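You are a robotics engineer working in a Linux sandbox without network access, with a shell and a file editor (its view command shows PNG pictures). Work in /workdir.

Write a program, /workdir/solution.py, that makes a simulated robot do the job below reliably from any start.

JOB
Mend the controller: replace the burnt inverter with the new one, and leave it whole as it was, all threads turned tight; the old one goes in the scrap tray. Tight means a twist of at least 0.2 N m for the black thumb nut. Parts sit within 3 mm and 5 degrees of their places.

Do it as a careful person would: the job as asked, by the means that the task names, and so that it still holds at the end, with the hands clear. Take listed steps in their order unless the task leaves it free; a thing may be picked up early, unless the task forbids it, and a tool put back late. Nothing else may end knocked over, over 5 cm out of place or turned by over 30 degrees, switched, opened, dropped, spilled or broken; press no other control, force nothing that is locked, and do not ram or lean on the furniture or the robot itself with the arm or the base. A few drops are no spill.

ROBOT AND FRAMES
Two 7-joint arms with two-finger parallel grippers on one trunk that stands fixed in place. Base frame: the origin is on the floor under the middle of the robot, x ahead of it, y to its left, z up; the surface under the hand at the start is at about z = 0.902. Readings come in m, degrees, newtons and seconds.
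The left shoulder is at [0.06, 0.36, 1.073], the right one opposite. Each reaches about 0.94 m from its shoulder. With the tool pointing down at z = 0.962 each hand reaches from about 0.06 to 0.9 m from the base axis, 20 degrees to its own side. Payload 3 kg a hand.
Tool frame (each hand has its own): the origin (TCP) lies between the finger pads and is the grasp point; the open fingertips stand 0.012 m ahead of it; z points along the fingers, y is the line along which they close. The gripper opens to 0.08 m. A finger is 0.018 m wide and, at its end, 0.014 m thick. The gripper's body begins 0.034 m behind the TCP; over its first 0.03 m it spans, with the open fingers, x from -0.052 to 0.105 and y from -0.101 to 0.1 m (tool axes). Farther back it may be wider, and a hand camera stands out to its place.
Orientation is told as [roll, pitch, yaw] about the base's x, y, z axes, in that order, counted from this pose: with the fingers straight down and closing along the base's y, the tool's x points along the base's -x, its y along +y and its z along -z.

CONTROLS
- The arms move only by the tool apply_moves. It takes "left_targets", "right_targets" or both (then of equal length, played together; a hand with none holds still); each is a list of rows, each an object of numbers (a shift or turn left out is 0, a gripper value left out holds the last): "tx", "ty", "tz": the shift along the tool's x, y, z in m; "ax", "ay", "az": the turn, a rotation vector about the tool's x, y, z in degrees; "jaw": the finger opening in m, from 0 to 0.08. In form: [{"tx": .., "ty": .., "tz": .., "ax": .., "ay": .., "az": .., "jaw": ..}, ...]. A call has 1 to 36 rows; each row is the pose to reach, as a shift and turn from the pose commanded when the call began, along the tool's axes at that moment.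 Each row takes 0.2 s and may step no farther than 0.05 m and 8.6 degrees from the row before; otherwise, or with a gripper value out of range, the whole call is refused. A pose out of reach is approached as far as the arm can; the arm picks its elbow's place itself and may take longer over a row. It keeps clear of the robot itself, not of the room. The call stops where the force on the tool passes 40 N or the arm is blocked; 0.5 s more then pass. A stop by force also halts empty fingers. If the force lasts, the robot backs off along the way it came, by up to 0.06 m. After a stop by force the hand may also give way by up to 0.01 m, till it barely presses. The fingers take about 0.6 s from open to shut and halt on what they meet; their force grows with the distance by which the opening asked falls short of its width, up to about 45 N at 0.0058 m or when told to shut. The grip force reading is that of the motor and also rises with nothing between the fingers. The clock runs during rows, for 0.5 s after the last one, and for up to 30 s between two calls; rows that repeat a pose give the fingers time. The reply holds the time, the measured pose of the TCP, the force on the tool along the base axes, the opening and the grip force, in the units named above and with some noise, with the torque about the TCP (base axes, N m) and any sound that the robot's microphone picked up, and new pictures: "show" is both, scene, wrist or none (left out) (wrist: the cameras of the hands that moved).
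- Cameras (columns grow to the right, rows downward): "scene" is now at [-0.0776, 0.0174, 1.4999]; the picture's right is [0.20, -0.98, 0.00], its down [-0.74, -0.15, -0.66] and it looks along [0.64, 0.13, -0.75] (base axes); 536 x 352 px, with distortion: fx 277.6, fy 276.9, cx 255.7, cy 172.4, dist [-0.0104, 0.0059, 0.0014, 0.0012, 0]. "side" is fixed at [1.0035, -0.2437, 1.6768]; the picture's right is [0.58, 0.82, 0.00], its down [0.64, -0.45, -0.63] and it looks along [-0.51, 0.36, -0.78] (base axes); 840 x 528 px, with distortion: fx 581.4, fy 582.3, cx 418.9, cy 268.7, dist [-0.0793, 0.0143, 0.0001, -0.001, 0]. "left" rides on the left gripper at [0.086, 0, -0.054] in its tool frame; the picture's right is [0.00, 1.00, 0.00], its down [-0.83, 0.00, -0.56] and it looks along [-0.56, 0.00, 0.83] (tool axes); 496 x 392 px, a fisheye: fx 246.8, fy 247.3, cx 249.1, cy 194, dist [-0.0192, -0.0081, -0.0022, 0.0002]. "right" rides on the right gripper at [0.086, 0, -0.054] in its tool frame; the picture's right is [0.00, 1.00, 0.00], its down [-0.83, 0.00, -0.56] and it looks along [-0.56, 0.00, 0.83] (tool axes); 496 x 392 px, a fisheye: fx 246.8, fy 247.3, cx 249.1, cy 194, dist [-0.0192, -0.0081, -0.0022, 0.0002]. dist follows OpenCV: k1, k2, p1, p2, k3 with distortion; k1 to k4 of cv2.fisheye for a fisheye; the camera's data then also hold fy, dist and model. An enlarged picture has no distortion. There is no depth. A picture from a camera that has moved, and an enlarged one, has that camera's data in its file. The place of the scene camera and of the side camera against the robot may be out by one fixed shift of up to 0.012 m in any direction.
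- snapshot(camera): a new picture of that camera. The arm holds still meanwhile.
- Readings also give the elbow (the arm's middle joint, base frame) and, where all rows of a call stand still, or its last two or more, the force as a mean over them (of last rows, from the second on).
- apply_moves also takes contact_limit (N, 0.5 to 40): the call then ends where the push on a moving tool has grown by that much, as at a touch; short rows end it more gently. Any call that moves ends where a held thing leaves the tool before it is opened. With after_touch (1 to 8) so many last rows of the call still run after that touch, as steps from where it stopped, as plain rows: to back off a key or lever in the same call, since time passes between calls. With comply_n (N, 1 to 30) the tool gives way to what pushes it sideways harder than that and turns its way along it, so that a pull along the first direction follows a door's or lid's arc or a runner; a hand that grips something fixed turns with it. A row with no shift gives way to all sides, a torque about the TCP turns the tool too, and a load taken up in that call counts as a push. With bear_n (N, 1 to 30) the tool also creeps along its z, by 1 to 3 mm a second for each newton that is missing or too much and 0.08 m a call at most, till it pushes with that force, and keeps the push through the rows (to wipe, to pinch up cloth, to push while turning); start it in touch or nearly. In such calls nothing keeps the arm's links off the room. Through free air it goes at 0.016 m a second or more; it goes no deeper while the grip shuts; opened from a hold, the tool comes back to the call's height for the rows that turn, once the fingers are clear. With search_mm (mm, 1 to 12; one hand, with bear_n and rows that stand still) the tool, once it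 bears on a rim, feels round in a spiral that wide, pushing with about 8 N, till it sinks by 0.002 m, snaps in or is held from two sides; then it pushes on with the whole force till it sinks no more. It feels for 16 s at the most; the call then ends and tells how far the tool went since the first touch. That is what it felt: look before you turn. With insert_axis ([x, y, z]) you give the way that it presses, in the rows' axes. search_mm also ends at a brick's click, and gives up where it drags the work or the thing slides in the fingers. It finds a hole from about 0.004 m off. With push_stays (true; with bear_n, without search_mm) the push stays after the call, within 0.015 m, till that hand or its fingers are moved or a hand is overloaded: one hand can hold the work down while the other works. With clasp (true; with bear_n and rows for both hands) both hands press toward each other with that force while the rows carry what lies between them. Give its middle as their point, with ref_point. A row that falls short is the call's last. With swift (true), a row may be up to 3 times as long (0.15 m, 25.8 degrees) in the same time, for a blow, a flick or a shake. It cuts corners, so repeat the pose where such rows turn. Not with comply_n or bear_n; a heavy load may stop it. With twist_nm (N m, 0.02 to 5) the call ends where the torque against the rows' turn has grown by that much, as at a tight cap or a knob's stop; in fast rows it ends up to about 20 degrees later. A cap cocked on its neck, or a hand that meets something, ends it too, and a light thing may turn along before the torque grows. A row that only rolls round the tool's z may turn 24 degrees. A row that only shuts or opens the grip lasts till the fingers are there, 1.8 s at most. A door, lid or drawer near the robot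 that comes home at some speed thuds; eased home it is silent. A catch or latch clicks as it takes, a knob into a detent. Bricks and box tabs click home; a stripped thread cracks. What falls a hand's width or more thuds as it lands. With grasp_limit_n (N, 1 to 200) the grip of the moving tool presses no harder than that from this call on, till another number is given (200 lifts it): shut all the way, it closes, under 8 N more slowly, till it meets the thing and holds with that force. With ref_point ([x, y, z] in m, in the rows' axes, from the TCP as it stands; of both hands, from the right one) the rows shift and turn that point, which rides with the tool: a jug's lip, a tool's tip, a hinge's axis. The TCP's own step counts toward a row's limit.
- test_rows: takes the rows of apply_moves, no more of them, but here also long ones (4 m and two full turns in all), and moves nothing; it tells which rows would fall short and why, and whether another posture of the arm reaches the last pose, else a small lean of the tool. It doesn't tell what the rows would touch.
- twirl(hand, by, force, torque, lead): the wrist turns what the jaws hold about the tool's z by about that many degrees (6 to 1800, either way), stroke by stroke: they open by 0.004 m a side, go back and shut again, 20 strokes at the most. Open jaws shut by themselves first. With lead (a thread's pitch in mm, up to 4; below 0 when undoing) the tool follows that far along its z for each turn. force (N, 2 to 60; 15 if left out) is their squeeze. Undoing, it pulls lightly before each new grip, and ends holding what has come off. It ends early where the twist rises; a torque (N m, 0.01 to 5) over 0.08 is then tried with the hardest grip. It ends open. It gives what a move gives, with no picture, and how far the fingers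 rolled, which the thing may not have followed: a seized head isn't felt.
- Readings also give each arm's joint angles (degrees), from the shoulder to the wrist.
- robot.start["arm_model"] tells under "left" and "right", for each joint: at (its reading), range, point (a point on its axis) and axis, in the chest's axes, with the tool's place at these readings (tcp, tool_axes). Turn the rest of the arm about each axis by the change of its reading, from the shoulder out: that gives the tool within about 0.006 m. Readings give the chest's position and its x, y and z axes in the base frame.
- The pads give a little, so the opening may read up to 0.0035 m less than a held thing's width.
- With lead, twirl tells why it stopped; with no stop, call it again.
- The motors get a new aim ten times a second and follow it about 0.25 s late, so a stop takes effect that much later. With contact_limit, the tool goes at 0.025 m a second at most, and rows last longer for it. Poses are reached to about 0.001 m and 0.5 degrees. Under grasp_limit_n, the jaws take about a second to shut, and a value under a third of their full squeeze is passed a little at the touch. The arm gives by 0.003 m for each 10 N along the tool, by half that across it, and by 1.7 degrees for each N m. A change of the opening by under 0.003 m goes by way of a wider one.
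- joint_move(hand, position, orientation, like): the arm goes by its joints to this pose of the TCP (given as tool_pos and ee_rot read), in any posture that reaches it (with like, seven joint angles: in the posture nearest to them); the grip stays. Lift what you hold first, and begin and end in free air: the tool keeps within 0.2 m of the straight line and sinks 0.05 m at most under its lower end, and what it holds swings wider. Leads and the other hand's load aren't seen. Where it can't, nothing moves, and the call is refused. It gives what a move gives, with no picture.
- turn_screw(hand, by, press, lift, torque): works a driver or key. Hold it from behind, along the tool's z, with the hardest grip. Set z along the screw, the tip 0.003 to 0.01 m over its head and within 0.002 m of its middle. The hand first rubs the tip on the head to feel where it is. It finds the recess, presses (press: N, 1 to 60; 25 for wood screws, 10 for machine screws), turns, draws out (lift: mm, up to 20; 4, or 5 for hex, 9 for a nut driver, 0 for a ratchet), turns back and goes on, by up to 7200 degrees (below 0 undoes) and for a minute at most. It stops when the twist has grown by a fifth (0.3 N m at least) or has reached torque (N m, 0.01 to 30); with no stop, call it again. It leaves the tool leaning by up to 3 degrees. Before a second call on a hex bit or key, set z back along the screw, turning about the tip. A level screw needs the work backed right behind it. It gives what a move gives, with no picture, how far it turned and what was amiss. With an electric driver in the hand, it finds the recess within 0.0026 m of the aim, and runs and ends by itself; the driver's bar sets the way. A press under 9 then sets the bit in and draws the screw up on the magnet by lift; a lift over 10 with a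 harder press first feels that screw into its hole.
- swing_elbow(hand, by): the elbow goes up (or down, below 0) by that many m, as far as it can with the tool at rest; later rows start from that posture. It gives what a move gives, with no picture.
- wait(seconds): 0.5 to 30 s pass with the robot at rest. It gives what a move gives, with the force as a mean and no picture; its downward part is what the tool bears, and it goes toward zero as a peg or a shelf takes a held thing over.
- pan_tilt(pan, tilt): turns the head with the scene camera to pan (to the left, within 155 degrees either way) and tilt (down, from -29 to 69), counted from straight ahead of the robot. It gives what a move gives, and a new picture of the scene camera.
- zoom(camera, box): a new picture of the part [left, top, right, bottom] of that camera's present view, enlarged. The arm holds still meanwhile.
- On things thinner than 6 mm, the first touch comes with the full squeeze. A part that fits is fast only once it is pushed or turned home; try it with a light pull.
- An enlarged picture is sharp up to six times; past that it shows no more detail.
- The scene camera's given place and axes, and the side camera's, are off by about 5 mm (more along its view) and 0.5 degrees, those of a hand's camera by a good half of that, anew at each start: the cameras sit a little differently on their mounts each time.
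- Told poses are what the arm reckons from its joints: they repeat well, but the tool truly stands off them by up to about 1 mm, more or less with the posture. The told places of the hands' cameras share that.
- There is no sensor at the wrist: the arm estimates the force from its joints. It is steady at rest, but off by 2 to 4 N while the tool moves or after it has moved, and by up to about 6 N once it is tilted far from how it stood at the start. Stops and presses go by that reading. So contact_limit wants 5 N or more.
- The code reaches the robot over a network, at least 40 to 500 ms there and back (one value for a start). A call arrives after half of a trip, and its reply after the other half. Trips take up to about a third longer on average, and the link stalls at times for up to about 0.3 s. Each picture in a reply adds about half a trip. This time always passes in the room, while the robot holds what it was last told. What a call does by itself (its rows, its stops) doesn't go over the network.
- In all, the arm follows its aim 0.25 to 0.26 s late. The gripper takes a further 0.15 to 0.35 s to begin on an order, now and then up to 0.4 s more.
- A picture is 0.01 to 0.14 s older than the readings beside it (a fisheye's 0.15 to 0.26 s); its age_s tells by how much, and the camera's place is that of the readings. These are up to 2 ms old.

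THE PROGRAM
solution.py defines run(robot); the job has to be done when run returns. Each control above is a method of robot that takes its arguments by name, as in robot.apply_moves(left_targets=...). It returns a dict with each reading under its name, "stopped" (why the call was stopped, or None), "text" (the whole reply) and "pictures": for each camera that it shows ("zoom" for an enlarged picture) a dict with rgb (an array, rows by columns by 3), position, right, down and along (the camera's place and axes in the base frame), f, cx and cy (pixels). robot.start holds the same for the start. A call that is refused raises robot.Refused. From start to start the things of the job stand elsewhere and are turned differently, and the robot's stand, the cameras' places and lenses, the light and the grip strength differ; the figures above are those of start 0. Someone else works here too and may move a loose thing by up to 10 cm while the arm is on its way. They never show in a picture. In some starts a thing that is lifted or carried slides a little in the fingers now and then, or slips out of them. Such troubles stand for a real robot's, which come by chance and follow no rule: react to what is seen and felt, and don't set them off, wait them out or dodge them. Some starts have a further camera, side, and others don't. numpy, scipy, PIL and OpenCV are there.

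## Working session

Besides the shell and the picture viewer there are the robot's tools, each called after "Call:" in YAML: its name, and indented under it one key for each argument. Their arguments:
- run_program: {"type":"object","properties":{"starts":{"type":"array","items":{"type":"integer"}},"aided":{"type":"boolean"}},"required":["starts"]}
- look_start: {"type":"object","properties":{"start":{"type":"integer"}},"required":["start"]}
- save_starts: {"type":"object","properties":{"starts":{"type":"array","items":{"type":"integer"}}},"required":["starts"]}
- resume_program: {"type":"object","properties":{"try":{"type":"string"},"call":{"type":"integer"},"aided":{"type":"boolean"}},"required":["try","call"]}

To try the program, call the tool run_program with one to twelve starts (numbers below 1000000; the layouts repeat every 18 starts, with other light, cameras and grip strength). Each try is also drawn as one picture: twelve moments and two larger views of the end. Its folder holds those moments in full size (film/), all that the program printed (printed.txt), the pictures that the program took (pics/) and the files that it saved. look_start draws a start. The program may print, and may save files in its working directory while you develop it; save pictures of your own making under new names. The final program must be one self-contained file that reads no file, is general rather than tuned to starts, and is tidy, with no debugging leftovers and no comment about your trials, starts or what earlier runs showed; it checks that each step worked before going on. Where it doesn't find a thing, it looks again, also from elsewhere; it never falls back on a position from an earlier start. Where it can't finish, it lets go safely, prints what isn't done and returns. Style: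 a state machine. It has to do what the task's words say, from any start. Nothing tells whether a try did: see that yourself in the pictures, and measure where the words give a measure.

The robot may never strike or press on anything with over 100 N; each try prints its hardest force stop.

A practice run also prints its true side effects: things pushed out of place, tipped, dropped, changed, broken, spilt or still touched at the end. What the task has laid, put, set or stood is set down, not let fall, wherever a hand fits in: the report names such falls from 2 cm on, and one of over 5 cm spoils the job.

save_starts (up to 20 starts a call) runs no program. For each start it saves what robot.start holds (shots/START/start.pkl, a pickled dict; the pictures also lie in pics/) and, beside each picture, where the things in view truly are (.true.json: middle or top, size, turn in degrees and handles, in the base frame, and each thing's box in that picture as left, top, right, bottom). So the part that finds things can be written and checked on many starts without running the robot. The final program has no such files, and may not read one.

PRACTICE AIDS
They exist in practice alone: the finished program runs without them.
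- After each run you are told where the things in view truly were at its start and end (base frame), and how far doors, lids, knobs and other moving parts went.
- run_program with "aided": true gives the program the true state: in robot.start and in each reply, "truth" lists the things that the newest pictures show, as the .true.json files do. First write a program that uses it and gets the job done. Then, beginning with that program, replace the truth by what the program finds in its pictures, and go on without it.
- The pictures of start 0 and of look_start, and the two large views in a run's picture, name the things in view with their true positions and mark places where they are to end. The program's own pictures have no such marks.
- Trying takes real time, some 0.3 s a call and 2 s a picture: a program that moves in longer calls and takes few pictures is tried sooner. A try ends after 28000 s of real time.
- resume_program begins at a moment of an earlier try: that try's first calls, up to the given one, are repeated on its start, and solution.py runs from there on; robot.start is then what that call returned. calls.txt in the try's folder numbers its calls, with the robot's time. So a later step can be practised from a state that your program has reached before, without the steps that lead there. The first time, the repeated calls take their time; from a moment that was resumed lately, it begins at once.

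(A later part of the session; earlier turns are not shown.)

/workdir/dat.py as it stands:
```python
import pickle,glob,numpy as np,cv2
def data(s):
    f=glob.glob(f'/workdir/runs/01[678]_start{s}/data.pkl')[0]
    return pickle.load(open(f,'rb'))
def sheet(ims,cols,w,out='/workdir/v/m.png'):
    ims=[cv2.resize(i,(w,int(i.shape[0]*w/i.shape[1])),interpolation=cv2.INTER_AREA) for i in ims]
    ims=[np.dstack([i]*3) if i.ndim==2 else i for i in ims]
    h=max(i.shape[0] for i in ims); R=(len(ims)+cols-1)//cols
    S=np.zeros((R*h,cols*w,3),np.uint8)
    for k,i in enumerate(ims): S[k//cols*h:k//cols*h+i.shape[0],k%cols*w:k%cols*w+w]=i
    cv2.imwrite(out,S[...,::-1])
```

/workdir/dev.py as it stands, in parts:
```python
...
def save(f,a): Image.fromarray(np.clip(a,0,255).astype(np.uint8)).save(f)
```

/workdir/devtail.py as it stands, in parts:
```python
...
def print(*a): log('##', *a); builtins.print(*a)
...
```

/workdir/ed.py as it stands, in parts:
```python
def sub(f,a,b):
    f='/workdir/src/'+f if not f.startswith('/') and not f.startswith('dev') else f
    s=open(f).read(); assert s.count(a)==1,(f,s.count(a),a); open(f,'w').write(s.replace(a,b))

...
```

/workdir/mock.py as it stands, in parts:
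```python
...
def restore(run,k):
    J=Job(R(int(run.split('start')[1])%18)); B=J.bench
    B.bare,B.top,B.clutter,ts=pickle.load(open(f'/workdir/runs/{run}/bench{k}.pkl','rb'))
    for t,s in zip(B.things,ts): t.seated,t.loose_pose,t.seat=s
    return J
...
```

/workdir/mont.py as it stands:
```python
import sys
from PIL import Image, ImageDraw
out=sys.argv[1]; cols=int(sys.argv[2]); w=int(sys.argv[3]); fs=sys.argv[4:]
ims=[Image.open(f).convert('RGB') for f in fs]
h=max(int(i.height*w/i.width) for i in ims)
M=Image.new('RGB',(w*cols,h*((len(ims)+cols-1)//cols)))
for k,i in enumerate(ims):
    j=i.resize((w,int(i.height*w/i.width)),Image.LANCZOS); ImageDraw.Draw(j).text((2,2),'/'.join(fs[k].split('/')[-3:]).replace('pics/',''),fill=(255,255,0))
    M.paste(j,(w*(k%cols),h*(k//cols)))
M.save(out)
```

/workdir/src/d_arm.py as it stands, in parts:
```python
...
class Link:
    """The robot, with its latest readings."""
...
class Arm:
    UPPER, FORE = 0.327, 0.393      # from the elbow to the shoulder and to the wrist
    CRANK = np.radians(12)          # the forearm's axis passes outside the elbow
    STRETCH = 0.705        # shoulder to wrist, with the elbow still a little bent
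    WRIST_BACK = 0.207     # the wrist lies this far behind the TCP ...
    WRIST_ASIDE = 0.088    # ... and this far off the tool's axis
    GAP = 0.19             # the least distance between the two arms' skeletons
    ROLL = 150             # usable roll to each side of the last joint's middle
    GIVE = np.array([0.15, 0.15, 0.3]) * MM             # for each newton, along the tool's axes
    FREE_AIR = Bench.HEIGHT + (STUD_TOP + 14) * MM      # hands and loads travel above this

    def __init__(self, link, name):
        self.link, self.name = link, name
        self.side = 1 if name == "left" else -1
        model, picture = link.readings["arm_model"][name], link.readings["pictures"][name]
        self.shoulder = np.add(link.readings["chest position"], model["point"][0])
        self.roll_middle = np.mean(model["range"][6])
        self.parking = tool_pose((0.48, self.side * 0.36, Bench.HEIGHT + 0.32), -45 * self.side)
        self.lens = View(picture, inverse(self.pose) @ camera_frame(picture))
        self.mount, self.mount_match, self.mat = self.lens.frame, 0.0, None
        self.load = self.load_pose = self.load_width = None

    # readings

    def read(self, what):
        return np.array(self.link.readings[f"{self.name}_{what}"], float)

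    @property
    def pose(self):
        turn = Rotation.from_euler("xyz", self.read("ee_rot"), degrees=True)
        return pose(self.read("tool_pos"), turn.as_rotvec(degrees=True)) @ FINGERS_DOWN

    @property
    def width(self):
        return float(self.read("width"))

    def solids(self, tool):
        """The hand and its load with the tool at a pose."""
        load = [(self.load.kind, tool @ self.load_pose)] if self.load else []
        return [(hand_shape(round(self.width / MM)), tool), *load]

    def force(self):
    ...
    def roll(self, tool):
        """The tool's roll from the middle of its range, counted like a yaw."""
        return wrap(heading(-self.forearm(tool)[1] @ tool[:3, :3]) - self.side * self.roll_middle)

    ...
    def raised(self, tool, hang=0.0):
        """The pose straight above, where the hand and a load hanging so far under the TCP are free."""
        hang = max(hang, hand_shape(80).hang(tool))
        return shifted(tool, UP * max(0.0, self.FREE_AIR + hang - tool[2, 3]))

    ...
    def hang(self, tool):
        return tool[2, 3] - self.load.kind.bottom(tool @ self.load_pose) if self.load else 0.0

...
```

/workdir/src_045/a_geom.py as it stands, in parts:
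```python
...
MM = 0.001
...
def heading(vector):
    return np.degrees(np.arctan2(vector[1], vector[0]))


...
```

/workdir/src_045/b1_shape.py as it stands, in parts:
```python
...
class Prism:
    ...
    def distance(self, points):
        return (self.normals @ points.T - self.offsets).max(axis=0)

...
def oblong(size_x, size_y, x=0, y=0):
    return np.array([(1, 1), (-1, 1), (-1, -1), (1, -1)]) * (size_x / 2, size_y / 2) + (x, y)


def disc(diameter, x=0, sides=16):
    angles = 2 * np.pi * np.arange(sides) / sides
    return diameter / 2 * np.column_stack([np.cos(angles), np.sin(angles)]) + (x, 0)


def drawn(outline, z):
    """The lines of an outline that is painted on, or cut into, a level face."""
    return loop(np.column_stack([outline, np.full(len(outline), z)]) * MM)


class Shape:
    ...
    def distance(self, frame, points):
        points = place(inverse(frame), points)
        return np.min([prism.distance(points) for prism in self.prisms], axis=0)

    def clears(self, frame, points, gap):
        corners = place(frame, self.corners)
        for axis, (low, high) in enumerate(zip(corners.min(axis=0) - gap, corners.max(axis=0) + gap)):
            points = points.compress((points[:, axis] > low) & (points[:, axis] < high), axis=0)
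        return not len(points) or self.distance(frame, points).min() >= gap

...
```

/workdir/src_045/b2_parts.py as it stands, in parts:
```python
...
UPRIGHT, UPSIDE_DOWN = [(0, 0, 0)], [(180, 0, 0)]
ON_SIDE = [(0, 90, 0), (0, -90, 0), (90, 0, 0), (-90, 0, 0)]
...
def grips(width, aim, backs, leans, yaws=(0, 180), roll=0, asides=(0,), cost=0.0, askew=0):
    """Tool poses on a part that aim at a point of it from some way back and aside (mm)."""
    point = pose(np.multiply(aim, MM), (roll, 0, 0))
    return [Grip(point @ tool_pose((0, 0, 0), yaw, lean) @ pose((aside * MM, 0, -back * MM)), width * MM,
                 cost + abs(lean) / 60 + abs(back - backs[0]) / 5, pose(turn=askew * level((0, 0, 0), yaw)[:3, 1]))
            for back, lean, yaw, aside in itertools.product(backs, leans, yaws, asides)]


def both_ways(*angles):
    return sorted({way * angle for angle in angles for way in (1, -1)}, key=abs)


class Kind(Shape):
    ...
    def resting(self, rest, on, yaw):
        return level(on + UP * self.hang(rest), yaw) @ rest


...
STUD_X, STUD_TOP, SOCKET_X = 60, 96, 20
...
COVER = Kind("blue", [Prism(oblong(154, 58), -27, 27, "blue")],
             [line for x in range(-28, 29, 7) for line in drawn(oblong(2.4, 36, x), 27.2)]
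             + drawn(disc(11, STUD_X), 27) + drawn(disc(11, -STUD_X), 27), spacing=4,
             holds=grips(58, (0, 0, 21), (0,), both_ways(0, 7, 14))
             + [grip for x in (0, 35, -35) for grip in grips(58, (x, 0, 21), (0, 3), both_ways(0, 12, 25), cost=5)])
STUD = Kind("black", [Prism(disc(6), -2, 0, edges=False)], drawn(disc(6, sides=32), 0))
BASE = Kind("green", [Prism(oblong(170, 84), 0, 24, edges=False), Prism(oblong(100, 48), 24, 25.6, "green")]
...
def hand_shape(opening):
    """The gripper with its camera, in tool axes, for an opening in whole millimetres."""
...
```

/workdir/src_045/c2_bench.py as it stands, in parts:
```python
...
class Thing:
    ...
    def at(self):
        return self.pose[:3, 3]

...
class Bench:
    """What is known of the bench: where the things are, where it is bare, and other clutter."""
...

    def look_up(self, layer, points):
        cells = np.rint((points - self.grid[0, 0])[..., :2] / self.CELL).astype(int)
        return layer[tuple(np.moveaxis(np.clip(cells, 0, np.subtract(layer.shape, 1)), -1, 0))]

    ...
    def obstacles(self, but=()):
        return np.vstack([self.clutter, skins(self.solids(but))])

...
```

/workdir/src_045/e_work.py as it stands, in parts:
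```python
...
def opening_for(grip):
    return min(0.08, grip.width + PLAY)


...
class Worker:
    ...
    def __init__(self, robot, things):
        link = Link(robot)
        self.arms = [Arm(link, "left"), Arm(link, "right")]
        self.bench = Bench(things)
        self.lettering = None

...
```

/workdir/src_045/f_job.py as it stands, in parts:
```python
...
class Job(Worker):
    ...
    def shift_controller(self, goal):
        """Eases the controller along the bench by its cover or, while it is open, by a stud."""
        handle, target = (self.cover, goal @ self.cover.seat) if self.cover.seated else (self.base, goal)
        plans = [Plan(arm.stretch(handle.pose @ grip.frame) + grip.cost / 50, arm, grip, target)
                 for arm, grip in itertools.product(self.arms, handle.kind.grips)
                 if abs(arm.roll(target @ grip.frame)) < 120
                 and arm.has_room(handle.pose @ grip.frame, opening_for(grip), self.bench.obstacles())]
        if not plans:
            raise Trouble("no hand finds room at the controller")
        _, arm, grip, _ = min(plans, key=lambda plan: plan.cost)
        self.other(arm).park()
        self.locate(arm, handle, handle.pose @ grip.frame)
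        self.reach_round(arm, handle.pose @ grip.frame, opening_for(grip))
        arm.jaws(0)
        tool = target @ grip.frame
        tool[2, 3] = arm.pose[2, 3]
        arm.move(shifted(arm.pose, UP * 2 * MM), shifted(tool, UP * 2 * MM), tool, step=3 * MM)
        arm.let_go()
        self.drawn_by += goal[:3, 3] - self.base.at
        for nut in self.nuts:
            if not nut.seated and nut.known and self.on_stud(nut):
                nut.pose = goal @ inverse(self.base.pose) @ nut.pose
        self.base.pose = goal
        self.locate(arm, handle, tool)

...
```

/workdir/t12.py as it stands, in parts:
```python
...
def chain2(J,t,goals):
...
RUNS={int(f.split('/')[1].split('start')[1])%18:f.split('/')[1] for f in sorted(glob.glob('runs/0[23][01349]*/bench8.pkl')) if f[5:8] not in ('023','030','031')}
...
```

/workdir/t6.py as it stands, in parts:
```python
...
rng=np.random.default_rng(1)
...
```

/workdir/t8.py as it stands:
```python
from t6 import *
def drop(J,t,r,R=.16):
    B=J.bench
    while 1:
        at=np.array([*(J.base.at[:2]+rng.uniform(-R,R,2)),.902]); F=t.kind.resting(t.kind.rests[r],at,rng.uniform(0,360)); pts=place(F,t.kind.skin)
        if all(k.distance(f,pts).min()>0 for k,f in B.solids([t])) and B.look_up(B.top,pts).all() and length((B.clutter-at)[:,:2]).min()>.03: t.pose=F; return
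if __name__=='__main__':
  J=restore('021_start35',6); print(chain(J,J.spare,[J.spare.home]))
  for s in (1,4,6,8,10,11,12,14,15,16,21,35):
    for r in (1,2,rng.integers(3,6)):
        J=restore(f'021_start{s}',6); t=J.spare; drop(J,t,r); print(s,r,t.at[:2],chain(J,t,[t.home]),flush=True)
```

View /workdir/v/m.png

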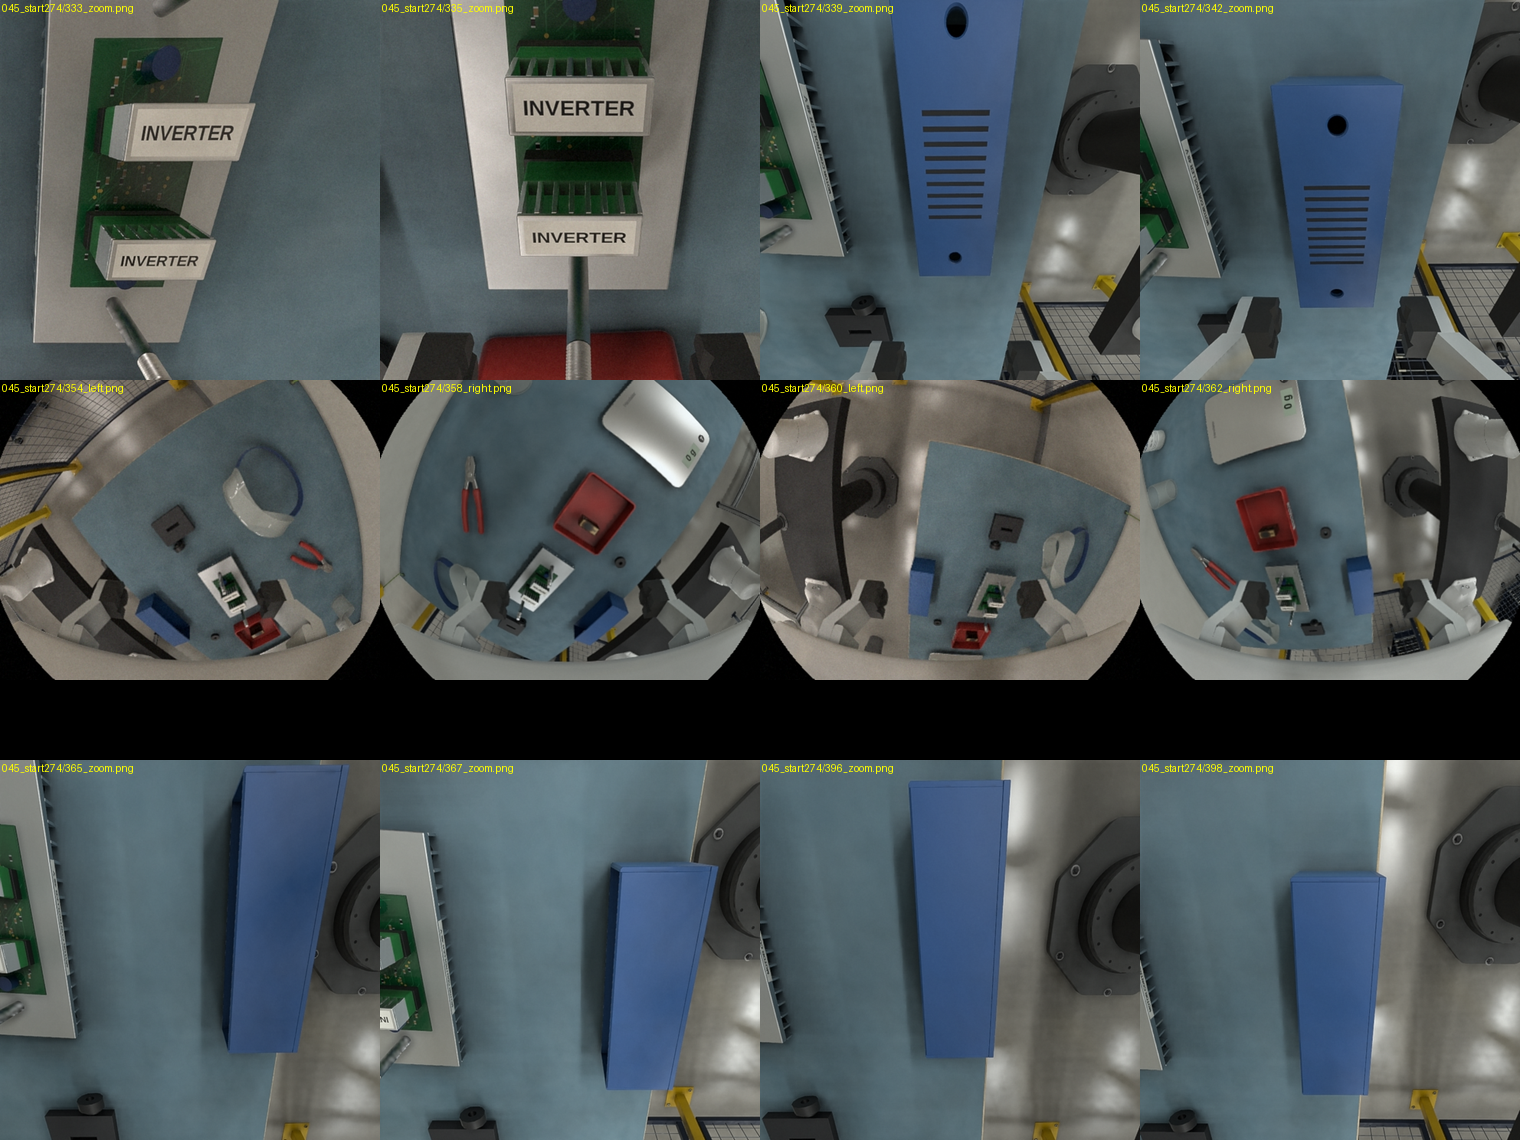

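```bash
cd /workdir && cat devtail.py; echo ------; cat top0.py; echo ------; cat mkres.py; echo ------; cat inj.py; echo -----; cat mock.py; echo ----; cat t19.py; echo ----; cat t12.py; cat fv.py; cat lg.sh; cat refit.py
```

```text
# ======== dev only
import builtins, pickle, time, traceback
_f = open('log.txt', 'w'); _J = {}; _FITS = []
np.set_printoptions(precision=2, suppress=True, linewidth=200)
def log(*a): builtins.print('%6.1f' % _J['link'].readings['time_s'] if 'link' in _J else '', *a, file=_f, flush=True)
def print(*a): log('##', *a); builtins.print(*a)
def _ps(F):
    if F is None: return 'None'
    t, y = tilt_and_yaw(F); return '(%.1f %.1f %.1f y%.1f t%.1f)' % (*F[:3, 3] * 1000, y, length(t))
def _ts(F): return _ps(F @ FINGERS_DOWN)
_KN = {id(v): k for k, v in list(globals().items()) if isinstance(v, Kind)}
_TN = dict(NUT='black thumb nut', COVER='blue controller cover', MODULE='inverter', BURNT='burnt inverter', TRAY='scrap tray', HOLDER='spares holder', BASE='motor controller base')
def _truth(kind, F):
    ts = [t for t in _J['link'].readings.get('truth') or [] if t['name'] == _TN.get(_KN[id(kind)])]
    if not ts or F is None: return ''
    c = F[:3, 3] + (UP * .048 if kind is BASE else 0); t = min(ts, key=lambda t: length(c - t['centre']))
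    return 'err %s yaw %s tilt %s' % ((c - t['centre']) * 1000, t['yaw'], t['tilt'])
def _wrap(cls, name, after):
    f = getattr(cls, name) if cls else globals()[name]
    def g(*a, **k):
        r = f(*a, **k); after(r, *a, **k); return r
    if cls: setattr(cls, name, g)
    else: globals()[name] = g
_wrap(Link, '__init__', lambda r, s, robot: _J.update(link=s))
def _call(r, s, c, **k):
    for l in r['text'].splitlines():
        if l.startswith('heard') or 'short' in l: log('   >>', l[:160])
    if c == 'swing_elbow': log('  elbow', k['hand'], r[k['hand'] + '_elbow'], r[k['hand'] + '_joint angles'])
    if r.get('stopped'): log('   stop:', r['stopped'][:90])
_wrap(Link, 'call', _call)
def _vi(r, s, picture, *a, **k): s.pic = {k: v for k, v in picture.items() if k != 'rgb'}
_wrap(View, '__init__', _vi)
def _bf(r, kind, guesses, views, spread):
    vs = []
    for v in views:
        if not hasattr(v, 'jpg'): v.jpg = cv2.imencode('.jpg', np.uint8(v.rgb), [cv2.IMWRITE_JPEG_QUALITY, 97, cv2.IMWRITE_JPEG_SAMPLING_FACTOR, cv2.IMWRITE_JPEG_SAMPLING_FACTOR_444])[1]
        vs.append((v.pic, v.jpg, v.frame, [(_KN.get(id(s)) or round(2 * abs(s.prisms[7].corners[:, 1]).min() * 1000), f) for s, f in v.blockers], v.mat))
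    log('   fit#%d' % len(_FITS), _KN[id(kind)], 'n%d v%d' % (len(guesses), len(views)), _ps(r[0]), 'like %.2f' % r[1], _truth(kind, r[0]) if r[0][2, 3] > .5 else '')
    _FITS.append(dict(kind=_KN[id(kind)], guesses=guesses, views=vs, spread=spread, result=r, truth=_J['link'].readings.get('truth')))
_wrap(None, 'best_fit', _bf)
def _st(a): return '%s %s q%s w%.1f F%s' % (a.name[0], _ts(a.pose), a.read('joint angles').round().astype(int), a.width * 1000, a.read('wrist_force'))
for _n in ('travel', 'lower', 'seize', 'let_go', 'press'): _wrap(Arm, _n, lambda r, a, *x, _n=_n, **k: log(' ', _n, _st(a)))
_wrap(Arm, 'settle', lambda r, a, g, *x: log('  settle', (a.pose - g)[:3, 3] * 1000, '%.1f' % angle_between(a.pose, g)))
_wrap(Arm, 'move', lambda r, a, *g, **k: k.get('touch') and k['touch'] != 7 and log('  touch', r, _st(a), 'dz %.1f' % ((a.pose - g[-1])[2, 3] * 1000)))
_wrap(Arm, 'calibrate', lambda r, a: log('  calib', a.name, '%.2f' % a.mount_match, (a.mount - a.lens.frame)[:3, 3] * 1000))
_wrap(Arm, 'measure_load', lambda r, a, *x: log('  load', r, a.load_pose[:3, 3] * 1000, _ps(a.pose @ a.load_pose), _truth(a.load.kind, a.pose @ a.load_pose)))
_wrap(Job, 'comes_free', lambda r, j, a, *x: log('  free', r))
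_wrap(Arm, 'lift_elbow', lambda r, a: a.link.readings['text'].startswith('x') and log(''))
def _pl(r, a, rows, **k):
    if len(rows) == 1 and abs(rows[0]['az']) > 1:
        ts = [t for t in a.link.readings.get('truth') or [] if t['name'] == 'black thumb nut']; b = [t['yaw'] for t in a.link.readings.get('truth') or [] if 'cover' in t['name']]
        _J.setdefault('T', []).append('%.1f/%d/%.2f/%s/%s' % (a.width * 1000, a.read('wrist_force')[2], a.read('moment')[2], ts and int(min(ts, key=lambda t: length(a.pose[:3, 3] - t['centre']))['yaw']), b and int(b[0])))
_wrap(Arm, 'play', _pl)
_wrap(Job, 'tighten', lambda r, j, a, *x: log('  tighten', r, len(_J['T']), 'T%.2f' % np.mean([float(t.split('/')[2]) for t in _J['T'][:8]]), *_J.pop('T')[-9 if r else -2:]))
_wrap(Job, 'stroke', lambda r, j, a, *x: log('  stroke', _st(a)))
_wrap(None, 'likeness', lambda r, k, f, m, v: m == 1 and log('  scorch %.2f' % r))
_wrap(None, 'reads_same_way', lambda r, *a: log('  label same', r))
def run(robot):
    t = time.process_time(); job = Job(robot)
    for k, (f, nx) in list(job.machine.items()):
        def g(k=k, f=f): pickle.dump((job.bench.bare, job.bench.top, job.bench.clutter, [(t.seated, t.loose_pose, t.seat) for t in job.bench.things]), open('bench%d.pkl' % list(State).index(k), 'ab')); log('STATE', k.value, 'cpu %.0f' % (time.process_time() - t)); f()
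        job.machine[k] = (g, nx)
    try:
        if 'prepare' in globals(): prepare(job)
        job.run()
    except Exception: print(traceback.format_exc()[-900:])
    log('END cpu %.0f' % (time.process_time() - t))
    pickle.dump(_FITS, open('fits.pkl', 'wb'))
------
import base64,zlib
_li=Link.__init__
def _li2(s,robot):
    _li(s,robot); s.readings['pictures']={n:robot.snapshot(camera=n)['pictures'][n] for n in ('left','right')}; s.readings.setdefault('arm_model',{'left': {'at': [3.96, -6.36, 4.3, 105.89, 0.46, 80.45, 8.22], 'range': [[-164.0, 164.0], [-99.0, 99.0], [-164.0, 164.0], [6.0, 174.0], [-164.0, 164.0], [-33.0, 179.0], [-209.0, 119.0]], 'point': [[0.06, 0.36, 0.0], [0.06, 0.36, 0.0], [0.0251, 0.3624, 0.3141], [0.1062, 0.3506, 0.3232], [0.4945, 0.2943, 0.3408], [0.4945, 0.2943, 0.3408], [0.5816, 0.2818, 0.2338]], 'axis': [[0.0, 0.0, -1.0], [0.0691, 0.9976, 0.0], [0.1105, -0.0077, -0.9938], [0.1432, 0.9897, 0.0083], [-0.9762, 0.1399, 0.1658], [0.1419, 0.9899, 0.0003], [-0.0001, -0.0003, 1.0]], 'slides': [False, False, False, False, False, False, False], 'tcp': [0.5817, 0.2818, 0.1338], 'tool_axes': [[-1.0, -0.0012, -0.0001], [-0.0012, 1.0, 0.0003], [0.0001, 0.0003, -1.0]]}, 'right': {'at': [4.66, 5.35, 3.0, 84.31, -0.27, 90.42, 7.67], 'range': [[-164.0, 164.0], [-99.0, 99.0], [-164.0, 164.0], [6.0, 174.0], [-164.0, 164.0], [-33.0, 179.0], [-209.0, 119.0]], 'point': [[0.06, -0.36, 0.0], [0.06, -0.36, 0.0], [0.0894, -0.3576, 0.3146], [0.1708, -0.3466, 0.3069], [0.5509, -0.296, 0.3917], [0.5509, -0.296, 0.3917], [0.638, -0.2843, 0.2846]], 'axis': [[0.0, 0.0, 1.0], [-0.0813, 0.9967, 0.0], [0.093, 0.0076, 0.9956], [-0.1331, 0.9911, 0.0049], [0.9911, 0.1331, 0.006], [-0.1331, 0.9911, 0.0001], [-0.0013, -0.0001, -1.0]], 'slides': [False, False, False, False, False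, False, False], 'tcp': [0.6379, -0.2843, 0.1846], 'tool_axes': [[-1.0, 0.0004, 0.0013], [0.0004, 1.0, -0.0001], [-0.0013, -0.0001, -1.0]]}})
Link.__init__=_li2
def setup(robot):
    job=Job(robot); arm=job.arms[0]; r=robot.snapshot(camera='left')
    def tr(r):
        t=[t for t in r['truth'] if t['name']=='black thumb nut']; return max(t,key=lambda t:t['centre'][1]),[t for t in r['truth'] if 'cover' in t['name']][0]
    t,c=tr(r); job.cover.pose=level(c['centre'],c['yaw']+180); nut=job.nuts[0]; nut.unseat(); nut.pose=level(t['centre'],t['yaw']); arm.mat=np.array([70,100,125.])
    def show(res,a,rows,**k):
        t,c=tr(robot.snapshot(camera='left'))
        builtins.print(len(rows),int(res),t['centre'],t['yaw'],t['tilt'],'|',c['centre'],c['yaw'],c['tilt'],'|',_ts(a.pose),a.width,a.read('wrist_force'))
    _wrap(Arm,'play',show)
    return job,arm,nut
------
# mkres.py RUN K INDEX -> res.py : prepare() restores the job's knowledge as at that entry of state K
import sys,pickle,base64,zlib
run,k,i=sys.argv[1],int(sys.argv[2]),int(sys.argv[3]); o=[]; h=open(f'runs/{run}/bench{k}.pkl','rb')
while True:
    try: o.append(pickle.load(h))
    except EOFError: break
S=pickle.load(open('shots/0/start.pkl','rb'))
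blob=base64.b64encode(zlib.compress(pickle.dumps(o[i])))
open('res.py','w').write(f'''
import base64,zlib
_li=Link.__init__
def _li2(s,robot):
    _li(s,robot); s.readings['pictures']={{n:robot.snapshot(camera=n)['pictures'][n] for n in ('left','right')}}; s.readings.setdefault('arm_model',{S['arm_model']!r})
Link.__init__=_li2
def prepare(job):
    B=job.bench; B.bare,B.top,B.clutter,ts=pickle.loads(zlib.decompress(base64.b64decode({blob!r})))
    for t,s in zip(B.things,ts): t.seated,t.loose_pose,t.seat=s
    job.scrapped={k}>5; job.first_pose=job.base.pose
    job.machine[State.FIND]=(job.look_round,list(State)[{k}])
''')
------
def prepare(job):
    rng = np.random.default_rng(int(job.arms[0].lens.rgb.sum()) % 100000); done = set(); S = {}
    def sz(r, a, thing, grip):
        key = (id(thing), job.spare.seated); S.clear()
        if key not in done and rng.random() < .3: S.update(arm=a, n=int(rng.integers(16 if thing is job.burnt else 4, 55)))
        done.add(key)
    _wrap(Arm, 'seize', sz)
    play = Arm.play
    def pl(a, rows, **k):
        if S.get('arm') is a and a.load:
            if S['n'] < len(rows):
                n = S['n']; S.clear()
                if n: play(a, rows[:n], **k)
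                log('## INJECT', a.load.name, _ps(a.pose @ a.load_pose))
                a.link.call('apply_moves', **{a.name + '_targets': [row(STILL, jaw=min(.08, a.width + .012))] * 3})
                return play(a, [row(STILL, jaw=0.0)])
            S['n'] -= len(rows)
        return play(a, rows, **k)
    Arm.play = pl
-----
from fv import *
import json
class R:
    def __init__(s,i): s.start=pickle.load(open(f'/workdir/shots/{i}/start.pkl','rb'))
def truth(i):
    T={}
    for f in glob.glob(f'/workdir/shots/{i}/**/*.true.json',recursive=True):
        d=json.load(open(f)); d=d if isinstance(d,list) else d.get('things',d)
        for t in d: T[t['name']]=t
    return T
def restore(run,k):
    J=Job(R(int(run.split('start')[1])%18)); B=J.bench
    B.bare,B.top,B.clutter,ts=pickle.load(open(f'/workdir/runs/{run}/bench{k}.pkl','rb'))
    for t,s in zip(B.things,ts): t.seated,t.loose_pose,t.seat=s
    return J
def chartim(B):
    H=np.zeros(B.top.shape); np.maximum.at(H.ravel(),B.look_up(np.arange(H.size).reshape(H.shape),B.clutter),B.clutter[:,2]-.902)
    return cv2.resize(np.uint8(np.dstack([np.where(H>0,60+H*2200,0),B.bare*120,B.top*80+(B.relief()[...,2]-.902)*1700]))[::-1,::-1],None,fx=2,fy=2,interpolation=0)
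----
from t12 import *
import sys
def loadall(f):
    o=[]; h=open(f,'rb')
    while True:
        try: o.append(pickle.load(h))
        except EOFError: return o
def rest(run,k,i):
    J=restore(run,k); B=J.bench; B.bare,B.top,B.clutter,ts=loadall(f'runs/{run}/bench{k}.pkl')[i]
    for t,s in zip(B.things,ts): t.seated,t.loose_pose,t.seat=s
    return J
if __name__=='__main__':
  ims=[]
  for i in range(4):
    J=rest('033_start121',6,i); print(ps(J.spare.pose),why(J,J.spare)); ims.append(chartim(J.bench))
  cv2.imwrite('v/m.png',np.hstack(ims[:2])[...,::-1])
----
from t11 import *
from multiprocessing import Pool
def chain2(J,t,goals):
    out=[]; t0=time.time()
    def sh(goal): out.append('shift%s'%((goal-J.base.pose)[:2,3]*1000).round()); J.base.pose=goal
    J.shift_controller=sh
    def rl(c,goals=(),shun=()):
        p,_=J.plan_take(c,J.arms,goals,shun); out.append('cover%s'%((p.goal-c.pose)[:2,3]*1000).round()); c.pose=p.goal
    J.relocate=rl
    for k in range(8):
        p,d=J.plan_take(t,J.arms,goals(),())
        if not p:
            n=len(out); J.make_room(t)
            if len(out)==n: out.append('-')
            continue
        L=lambda F:np.degrees(np.arccos(-(F@p.grip.frame)[2,2]))
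        out.append('%s w%.0f %.0f>%.0f t%.0f'%(p.arm.name[0],p.grip.width*1000,L(t.pose),L(p.goal),np.degrees(np.arccos(np.clip(p.goal[2,2],-1,1)))))
        if d: break
        t.pose=p.goal
    else: out.append('FAIL')
    return ' | '.join(out)+'  %.0fs'%(time.time()-t0)
def one(r):
    J=restore(r,6); o=[]
    for f in (np.eye(4),HALF_TURN):
        J=restore(r,6); J.spare.pose=J.spare.pose@f; o.append(chain2(J,J.spare,lambda:[J.spare.home]))
    return '%2d %s'%(int(r.split('start')[1])%18,'  //  '.join(o))
RUNS={int(f.split('/')[1].split('start')[1])%18:f.split('/')[1] for f in sorted(glob.glob('runs/0[23][01349]*/bench8.pkl')) if f[5:8] not in ('023','030','031')}
if __name__=='__main__':
  with Pool(2) as p:
    for l in p.imap(one,[RUNS[k] for k in sorted(RUNS)]): print(l,flush=True)
from vis import *
_c={}
def fits(run):
    if run not in _c: _c[run]=pickle.load(open(f'/workdir/runs/{run}/fits.pkl','rb'))
    return _c[run]
def getfit(run,i):
    F=fits(run)[i]; vs=[]
    for pic,jpg,frame,bl,mat in F['views']:
        p=dict(pic,rgb=cv2.imdecode(jpg,1))
        vs.append(View(p,frame,[(globals()[n] if isinstance(n,str) else hand_shape(n),f) for n,f in bl],mat))
    return globals()[F['kind']],F,vs
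def ps(F):
    t,y=tilt_and_yaw(F); return '(%.1f %.1f %.1f y%.1f t%.1f)'%(*F[:3,3]*1000,y,length(t))
if __name__=='__main__':
    import sys
    w=int(sys.argv[1]); ims=[]
    for a in sys.argv[2:]:
        if 'start' in a: run=a; continue
        items=[]
        for i in a.split(','):
            k,F,vs=getfit(run,int(i)); items.append((k,F['result'][0]))
        ims+=[over(v,items) for v in vs]
    sheet(ims,min(len(ims),1400//w),w)
#!/bin/bash
# lg.sh run t0 t1 [extra exclude regex]
awk -v a=$2 -v b=$3 '$1>=a && $1<=b' /workdir/runs/$1/log.txt | grep -v -E "travel|calib|settle|changed by as much${4:+|$4}" | sed -E -e 's/q\[[^]]*\]//' -e 's/ +/ /g' | cut -c1-140
from fv import *
import sys
from multiprocessing import Pool
TN = dict(NUT='black thumb nut', COVER='blue controller cover', MODULE='inverter', BURNT='burnt inverter', TRAY='scrap tray', HOLDER='spares holder', BASE='motor controller base')
def terr(F,fr):
    ts=[t for t in F['truth'] or [] if t['name']==TN[F['kind']]]
    if not ts: return ''
    c=fr[:3,3]+(UP*.048 if F['kind']=='BASE' else 0); t=min(ts,key=lambda t:length(c-t['centre']))
    return '%s tilt %s'%(((c-t['centre'])*1000).round(1) if c[2]>.5 else '',t['tilt'] if c[2]>.5 else [t['tilt'] for t in ts])
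def one(a):
    k,F,vs=getfit(*a); r=best_fit(k,F['guesses'],vs,F['spread'])
    return '%s %d %s was %s %.2f now %s %.2f %s'%(a[0][-3:],a[1],F['kind'],ps(F['result'][0]),F['result'][1],ps(r[0]),r[1],terr(F,r[0]))
if __name__=='__main__':
    jobs=[]
    for a in sys.argv[1:]:
        if 'start' in a: run=a
        elif a in TN: jobs+=[(run,i) for i,F in enumerate(fits(run)) if F['kind']==a]
        else: jobs.append((run,int(a)))
    cv2.setNumThreads(1)
    for l in map(one,jobs): print(l)
```

```bash
cd /workdir && P=runs/045_start274/pics; python mont.py v/m.png 4 380 $P/369_zoom.png $P/371_zoom.png $P/373_zoom.png $P/402_zoom.png $P/404_zoom.png $P/407_left.png $P/415_left.png $P/417_right.png
```

```text
(no output)
```

View /workdir/v/m.png

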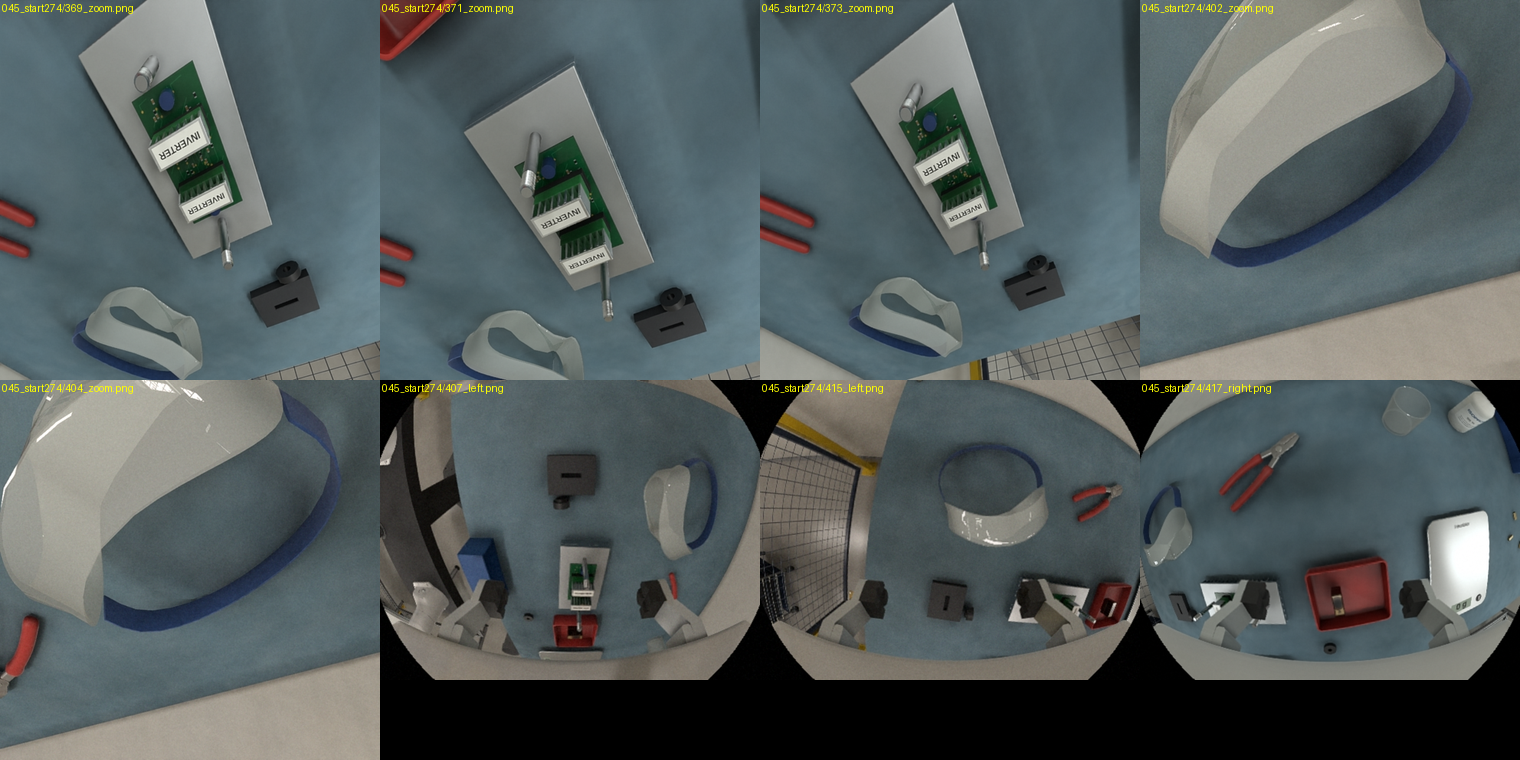

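```bash
cd /workdir && cat vis.py | head -40; cat t11.py; cat runs/045_start274/pics/365_zoom.json; python - <<'E'
from PIL import Image
a=Image.open('runs/045_start274/pics/367_zoom.png'); print(a.size); w=a.size[0]
b=Image.open('runs/045_start274/pics/365_zoom.png')
M=Image.new('RGB',(1400,700)); M.paste(a.crop((int(w*.55),int(w*.22),int(w*.95),int(w*.62))).resize((700,700),Image.LANCZOS),(0,0)); M.paste(b.crop((int(w*.55),0,int(w*.95),int(w*.4))).resize((700,700),Image.LANCZOS),(700,0)); M.save('v/m.png')
E
ls -d runs/0*/fits.pkl | cut -d/ -f2 | tr '\n' ' '
```

```text
import glob
for f in sorted(glob.glob('/workdir/src/*.py')): exec(compile(open(f).read(),f,'exec'))
from dat import *
from scipy import optimize
np.set_printoptions(precision=2,suppress=True,linewidth=160)
def over(view,items,scale=1):
    im=cv2.resize(np.uint8(view.rgb),None,fx=scale,fy=scale,interpolation=cv2.INTER_CUBIC)
    for k,(sh,fr) in enumerate(items):
        p,n=view.edges(sh,fr)
        for u in view.project(place(fr,p)): cv2.circle(im,tuple(np.int32(((u+.5)*scale-.5)*16)),20,[(255,255,0),(255,0,255),(0,255,255),(255,80,0)][k%4],-1,cv2.LINE_AA,4)
    return im
def tr(d,n): return [t for t in d['truth'] if t['name']==n]
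from t8 import *
import t8
def why(J,t):
    B=J.bench; c=collections.Counter(); P=Planner(B,t,[])
    for arm,g in itertools.product(J.arms,t.kind.grips):
        if P.strain(arm,g,t.pose)==np.inf: continue
        tool=t.pose@g.frame; h=hand_shape(round(opening_for(g)/MM)); w=[]
        if place(tool,h.corners)[:,2].min()<.903: w.append('bench')
        for o in B.things:
            if o.known and o is not t and h.distance(tool,place(o.pose,o.kind.skin)).min()<.003: w.append(o.name[:5])
        if h.distance(tool,B.clutter).min()<.003: w.append('clut')
        c['+'.join(w) or 'OK']+=1
    return dict(c.most_common(4)),c['OK']
if __name__=='__main__':
  for s,w,r in [(s,w,r) for s in (4,6) for w,r in (('m',1),('m',3),('m',5),('n',0),('n',1),('n',5))]+[(35,'m',1)]:
    t8.rng=np.random.default_rng(s*10+r)
    J=restore(f'021_start{s}',6 if w=='m' else 8); t=J.spare if w=='m' else J.nuts[0]; drop(J,t,r,.13)
    print(s,w,r,(place(inverse(J.base.pose),t.at)*1000)[:2].round(),why(J,t))
{"position": [0.581, -0.0163, 1.1996], "right": [-1.0, 0.0002, 0.0029], "down": [0.0017, 0.8284, 0.5601], "along": [-0.0022, 0.5602, -0.8284], "f": 421.1, "cx": 251.2, "cy": 478.8, "age_s": 0.227}(496, 496)
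018_start3 019_start3 019_start5 019_start9 020_start0 020_start13 020_start17 020_start2 020_start5 020_start7 021_start1 021_start10 021_start11 021_start12 021_start14 021_start15 021_start16 021_start21 021_start35 021_start4 021_start6 021_start8 022_start18 022_start19 022_start20 022_start22 022_start23 022_start24 022_start25 022_start27 022_start30 022_start31 022_start34 022_start35 024_start36 024_start37 024_start39 024_start40 024_start42 024_start45 024_start48 024_start53 029_start108 029_start109 029_start110 029_start120 029_start124 029_start125 030_start48 031_start124 032_start55 032_start56 032_start57 032_start59 032_start61 032_start63 032_start67 032_start68 033_start112 033_start114 033_start117 033_start121 033_start122 033_start138 034_start127 034_start128 034_start130 034_start131 034_start133 034_start134 034_start136 034_start139 034_start140 034_start141 
```

View /workdir/v/m.png

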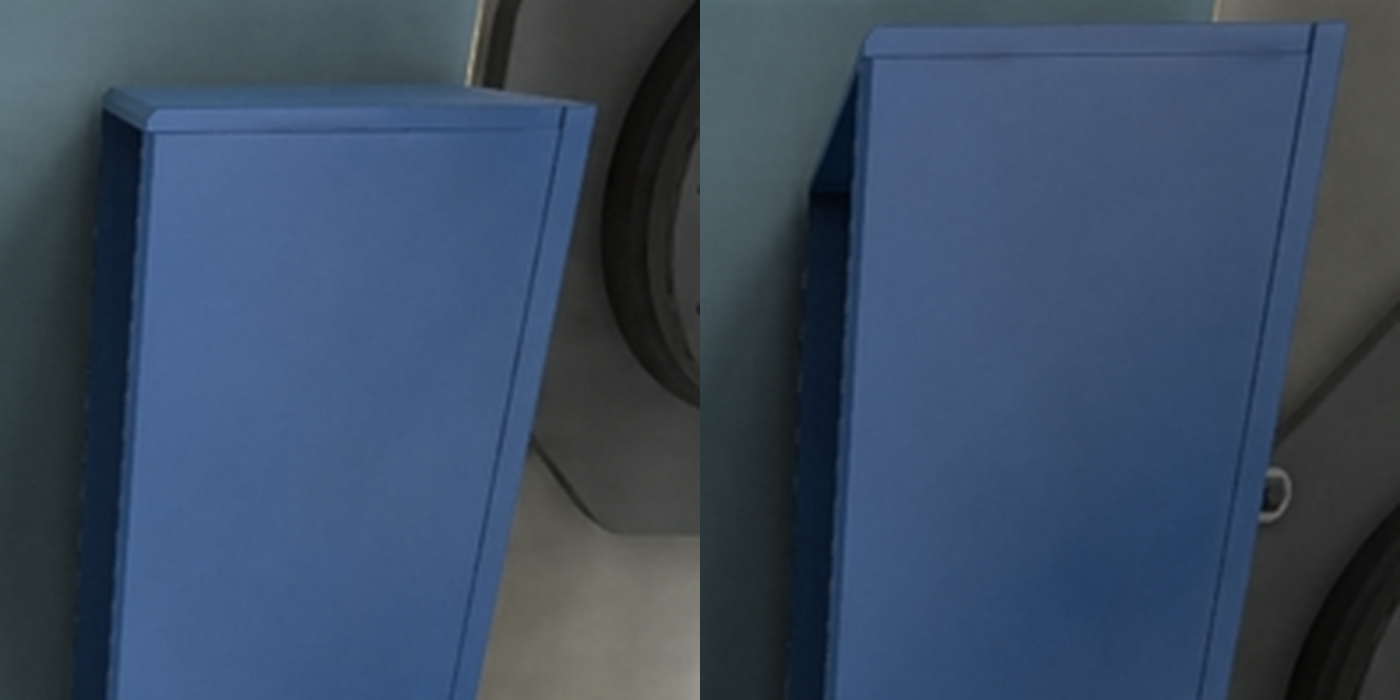

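```bash
cd /workdir && export OMP_NUM_THREADS=1 && python - <<'E'
from ed import *
sub('src/b2_parts.py','''             + drawn(disc(11, STUD_X), 27) + drawn(disc(11, -STUD_X), 27), spacing=4,
             holds=grips(58, (0, 0, 21), (0,), both_ways(0, 7, 14))
             + [grip for x in (0, 35, -35) for grip in grips(58, (x, 0, 21), (0, 3), both_ways(0, 12, 25), cost=5)])
''','''             + drawn(disc(11, STUD_X), 27) + drawn(disc(11, -STUD_X), 27) + drawn(oblong(148, 52), -27),
             spacing=4, rests=UPRIGHT + ON_SIDE + UPSIDE_DOWN,
             holds=grips(58, (0, 0, 21), (0,), both_ways(0, 7, 14))
             + [grip for x in (0, 35, -35) for grip in grips(58, (x, 0, 21), (0, 3), both_ways(0, 12, 25), cost=5)]
             + [grip for x, yaw in ((40, 0), (-40, 180)) for width, roll in ((58, 0), (54, 90), (58, 180), (54, 270))
                for grip in grips(width, (x, 0, 0), (30,), (35, 45, 55, 90), (yaw,), roll, cost=8)])
''')
sub('src/c2_bench.py','''    def look_up(self, layer, points):''','''    @property
    def free_air(self):
        """Hands and loads travel above this: clear of the studs, and of a cover that stands on its end."""
        tops = [thing.at[2] + COVER.hang(thing.pose) for thing in self.things if thing.kind is COVER and thing.known]
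        return max([self.HEIGHT + STUD_TOP * MM, *tops]) + 14 * MM

    def look_up(self, layer, points):''')
sub('src/d_arm.py','''    GIVE = np.array([0.15, 0.15, 0.3]) * MM             # for each newton, along the tool's axes
    FREE_AIR = Bench.HEIGHT + (STUD_TOP + 14) * MM      # hands and loads travel above this

    def __init__(self, link, name):
        self.link, self.name = link, name''','''    GIVE = np.array([0.15, 0.15, 0.3]) * MM      # for each newton, along the tool's axes

    def __init__(self, link, name, bench):
        self.link, self.name, self.bench = link, name, bench''')
sub('src/d_arm.py','self.FREE_AIR','self.bench.free_air')
sub('src/e_work.py','''        link = Link(robot)
        self.arms = [Arm(link, "left"), Arm(link, "right")]
        self.bench = Bench(things)
''','''        link, self.bench = Link(robot), Bench(things)
        self.arms = [Arm(link, name, self.bench) for name in ("left", "right")]
''')
sub('src/f_job.py','''                 if abs(arm.roll(target @ grip.frame)) < 120
''','''                 if grip.frame[2, 2] < -0.9 and abs(arm.roll(target @ grip.frame)) < 120
''')
E
grep -n FREE_AIR src/*; cat t8.py | head -30
cat > t26.py <<'E'
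from t12 import *
import sys
def one(a):
    r,ri,seed=a
    J=restore(r,7); rng=np.random.default_rng(seed); c=J.cover; at=c.at.copy(); at[2]=.902
    for _ in range(200):
        F=COVER.resting(COVER.rests[ri],at+np.append(rng.normal(0,.04,2),0),heading(c.pose[:,0])+rng.normal(0,20))
        if COVER.clears(F,J.bench.obstacles(but=[c]),.003) and J.bench.look_up(J.bench.top,F[:3,3]): break
    c.pose=F
    return '%2d rest%d %s %s'%(int(r.split('start')[1])%18,ri,ps(F),chain2(J,c,lambda:[c.home]))
if __name__=='__main__':
  print([round(hand_shape(round(opening_for(g)/MM)).distance(g.frame,COVER.skin).min()*1000) for g in COVER.grips[-32:]])
  jobs=[(RUNS[k],ri,k+ri) for k in sorted(RUNS) for ri in ((3,5) if k%2 else (4,1))]
  with Pool(2) as p:
    for l in p.imap(one,jobs): print(l,flush=True)
E
timeout 550 python t26.py
```

```text
src/d_arm.py:41:    FREE_AIR = Bench.HEIGHT + (STUD_TOP + 14) * MM      # hands and loads travel above this
src/d_arm.py:140:        return shifted(tool, UP * max(0.0, self.FREE_AIR + hang - tool[2, 3]))
from t6 import *
def drop(J,t,r,R=.16):
    B=J.bench
    while 1:
        at=np.array([*(J.base.at[:2]+rng.uniform(-R,R,2)),.902]); F=t.kind.resting(t.kind.rests[r],at,rng.uniform(0,360)); pts=place(F,t.kind.skin)
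        if all(k.distance(f,pts).min()>0 for k,f in B.solids([t])) and B.look_up(B.top,pts).all() and length((B.clutter-at)[:,:2]).min()>.03: t.pose=F; return
if __name__=='__main__':
  J=restore('021_start35',6); print(chain(J,J.spare,[J.spare.home]))
  for s in (1,4,6,8,10,11,12,14,15,16,21,35):
    for r in (1,2,rng.integers(3,6)):
        J=restore(f'021_start{s}',6); t=J.spare; drop(J,t,r); print(s,r,t.at[:2],chain(J,t,[t.home]),flush=True)
[7, 6, 7, 6, 7, 6, 7, 6, -4, 6, 7, 6, 7, 6, 7, 6, 7, 6, 7, -7, 7, 6, 7, 6, 7, 6, 7, 6, 7, -4, 7, 6]Traceback (most recent call last):
  File "<stdin>", line 2, in <module>
  File "/workdir/ed.py", line 3, in sub
    s=open(f).read(); assert s.count(a)==1,(f,s.count(a),a); open(f,'w').write(s.replace(a,b))
      ~~~~^^^
FileNotFoundError: [Errno 2] No such file or directory: '/workdir/src/src/b2_parts.py'
multiprocessing.pool.RemoteTraceback: 
"""
Traceback (most recent call last):
  File "/workdir/t26.py", line 7, in one
    F=COVER.resting(COVER.rests[ri],at+np.append(rng.normal(0,.04,2),0),heading(c.pose[:,0])+rng.normal(0,20))
                    ~~~~~~~~~~~^^^^
IndexError: list index out of range
"""

The above exception was the direct cause of the following exception:

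Traceback (most recent call last):
  File "/workdir/t26.py", line 15, in <module>
    for l in p.imap(one,jobs): print(l,flush=True)
             ~~~~~~^^^^^^^^^^
IndexError: list index out of range
```

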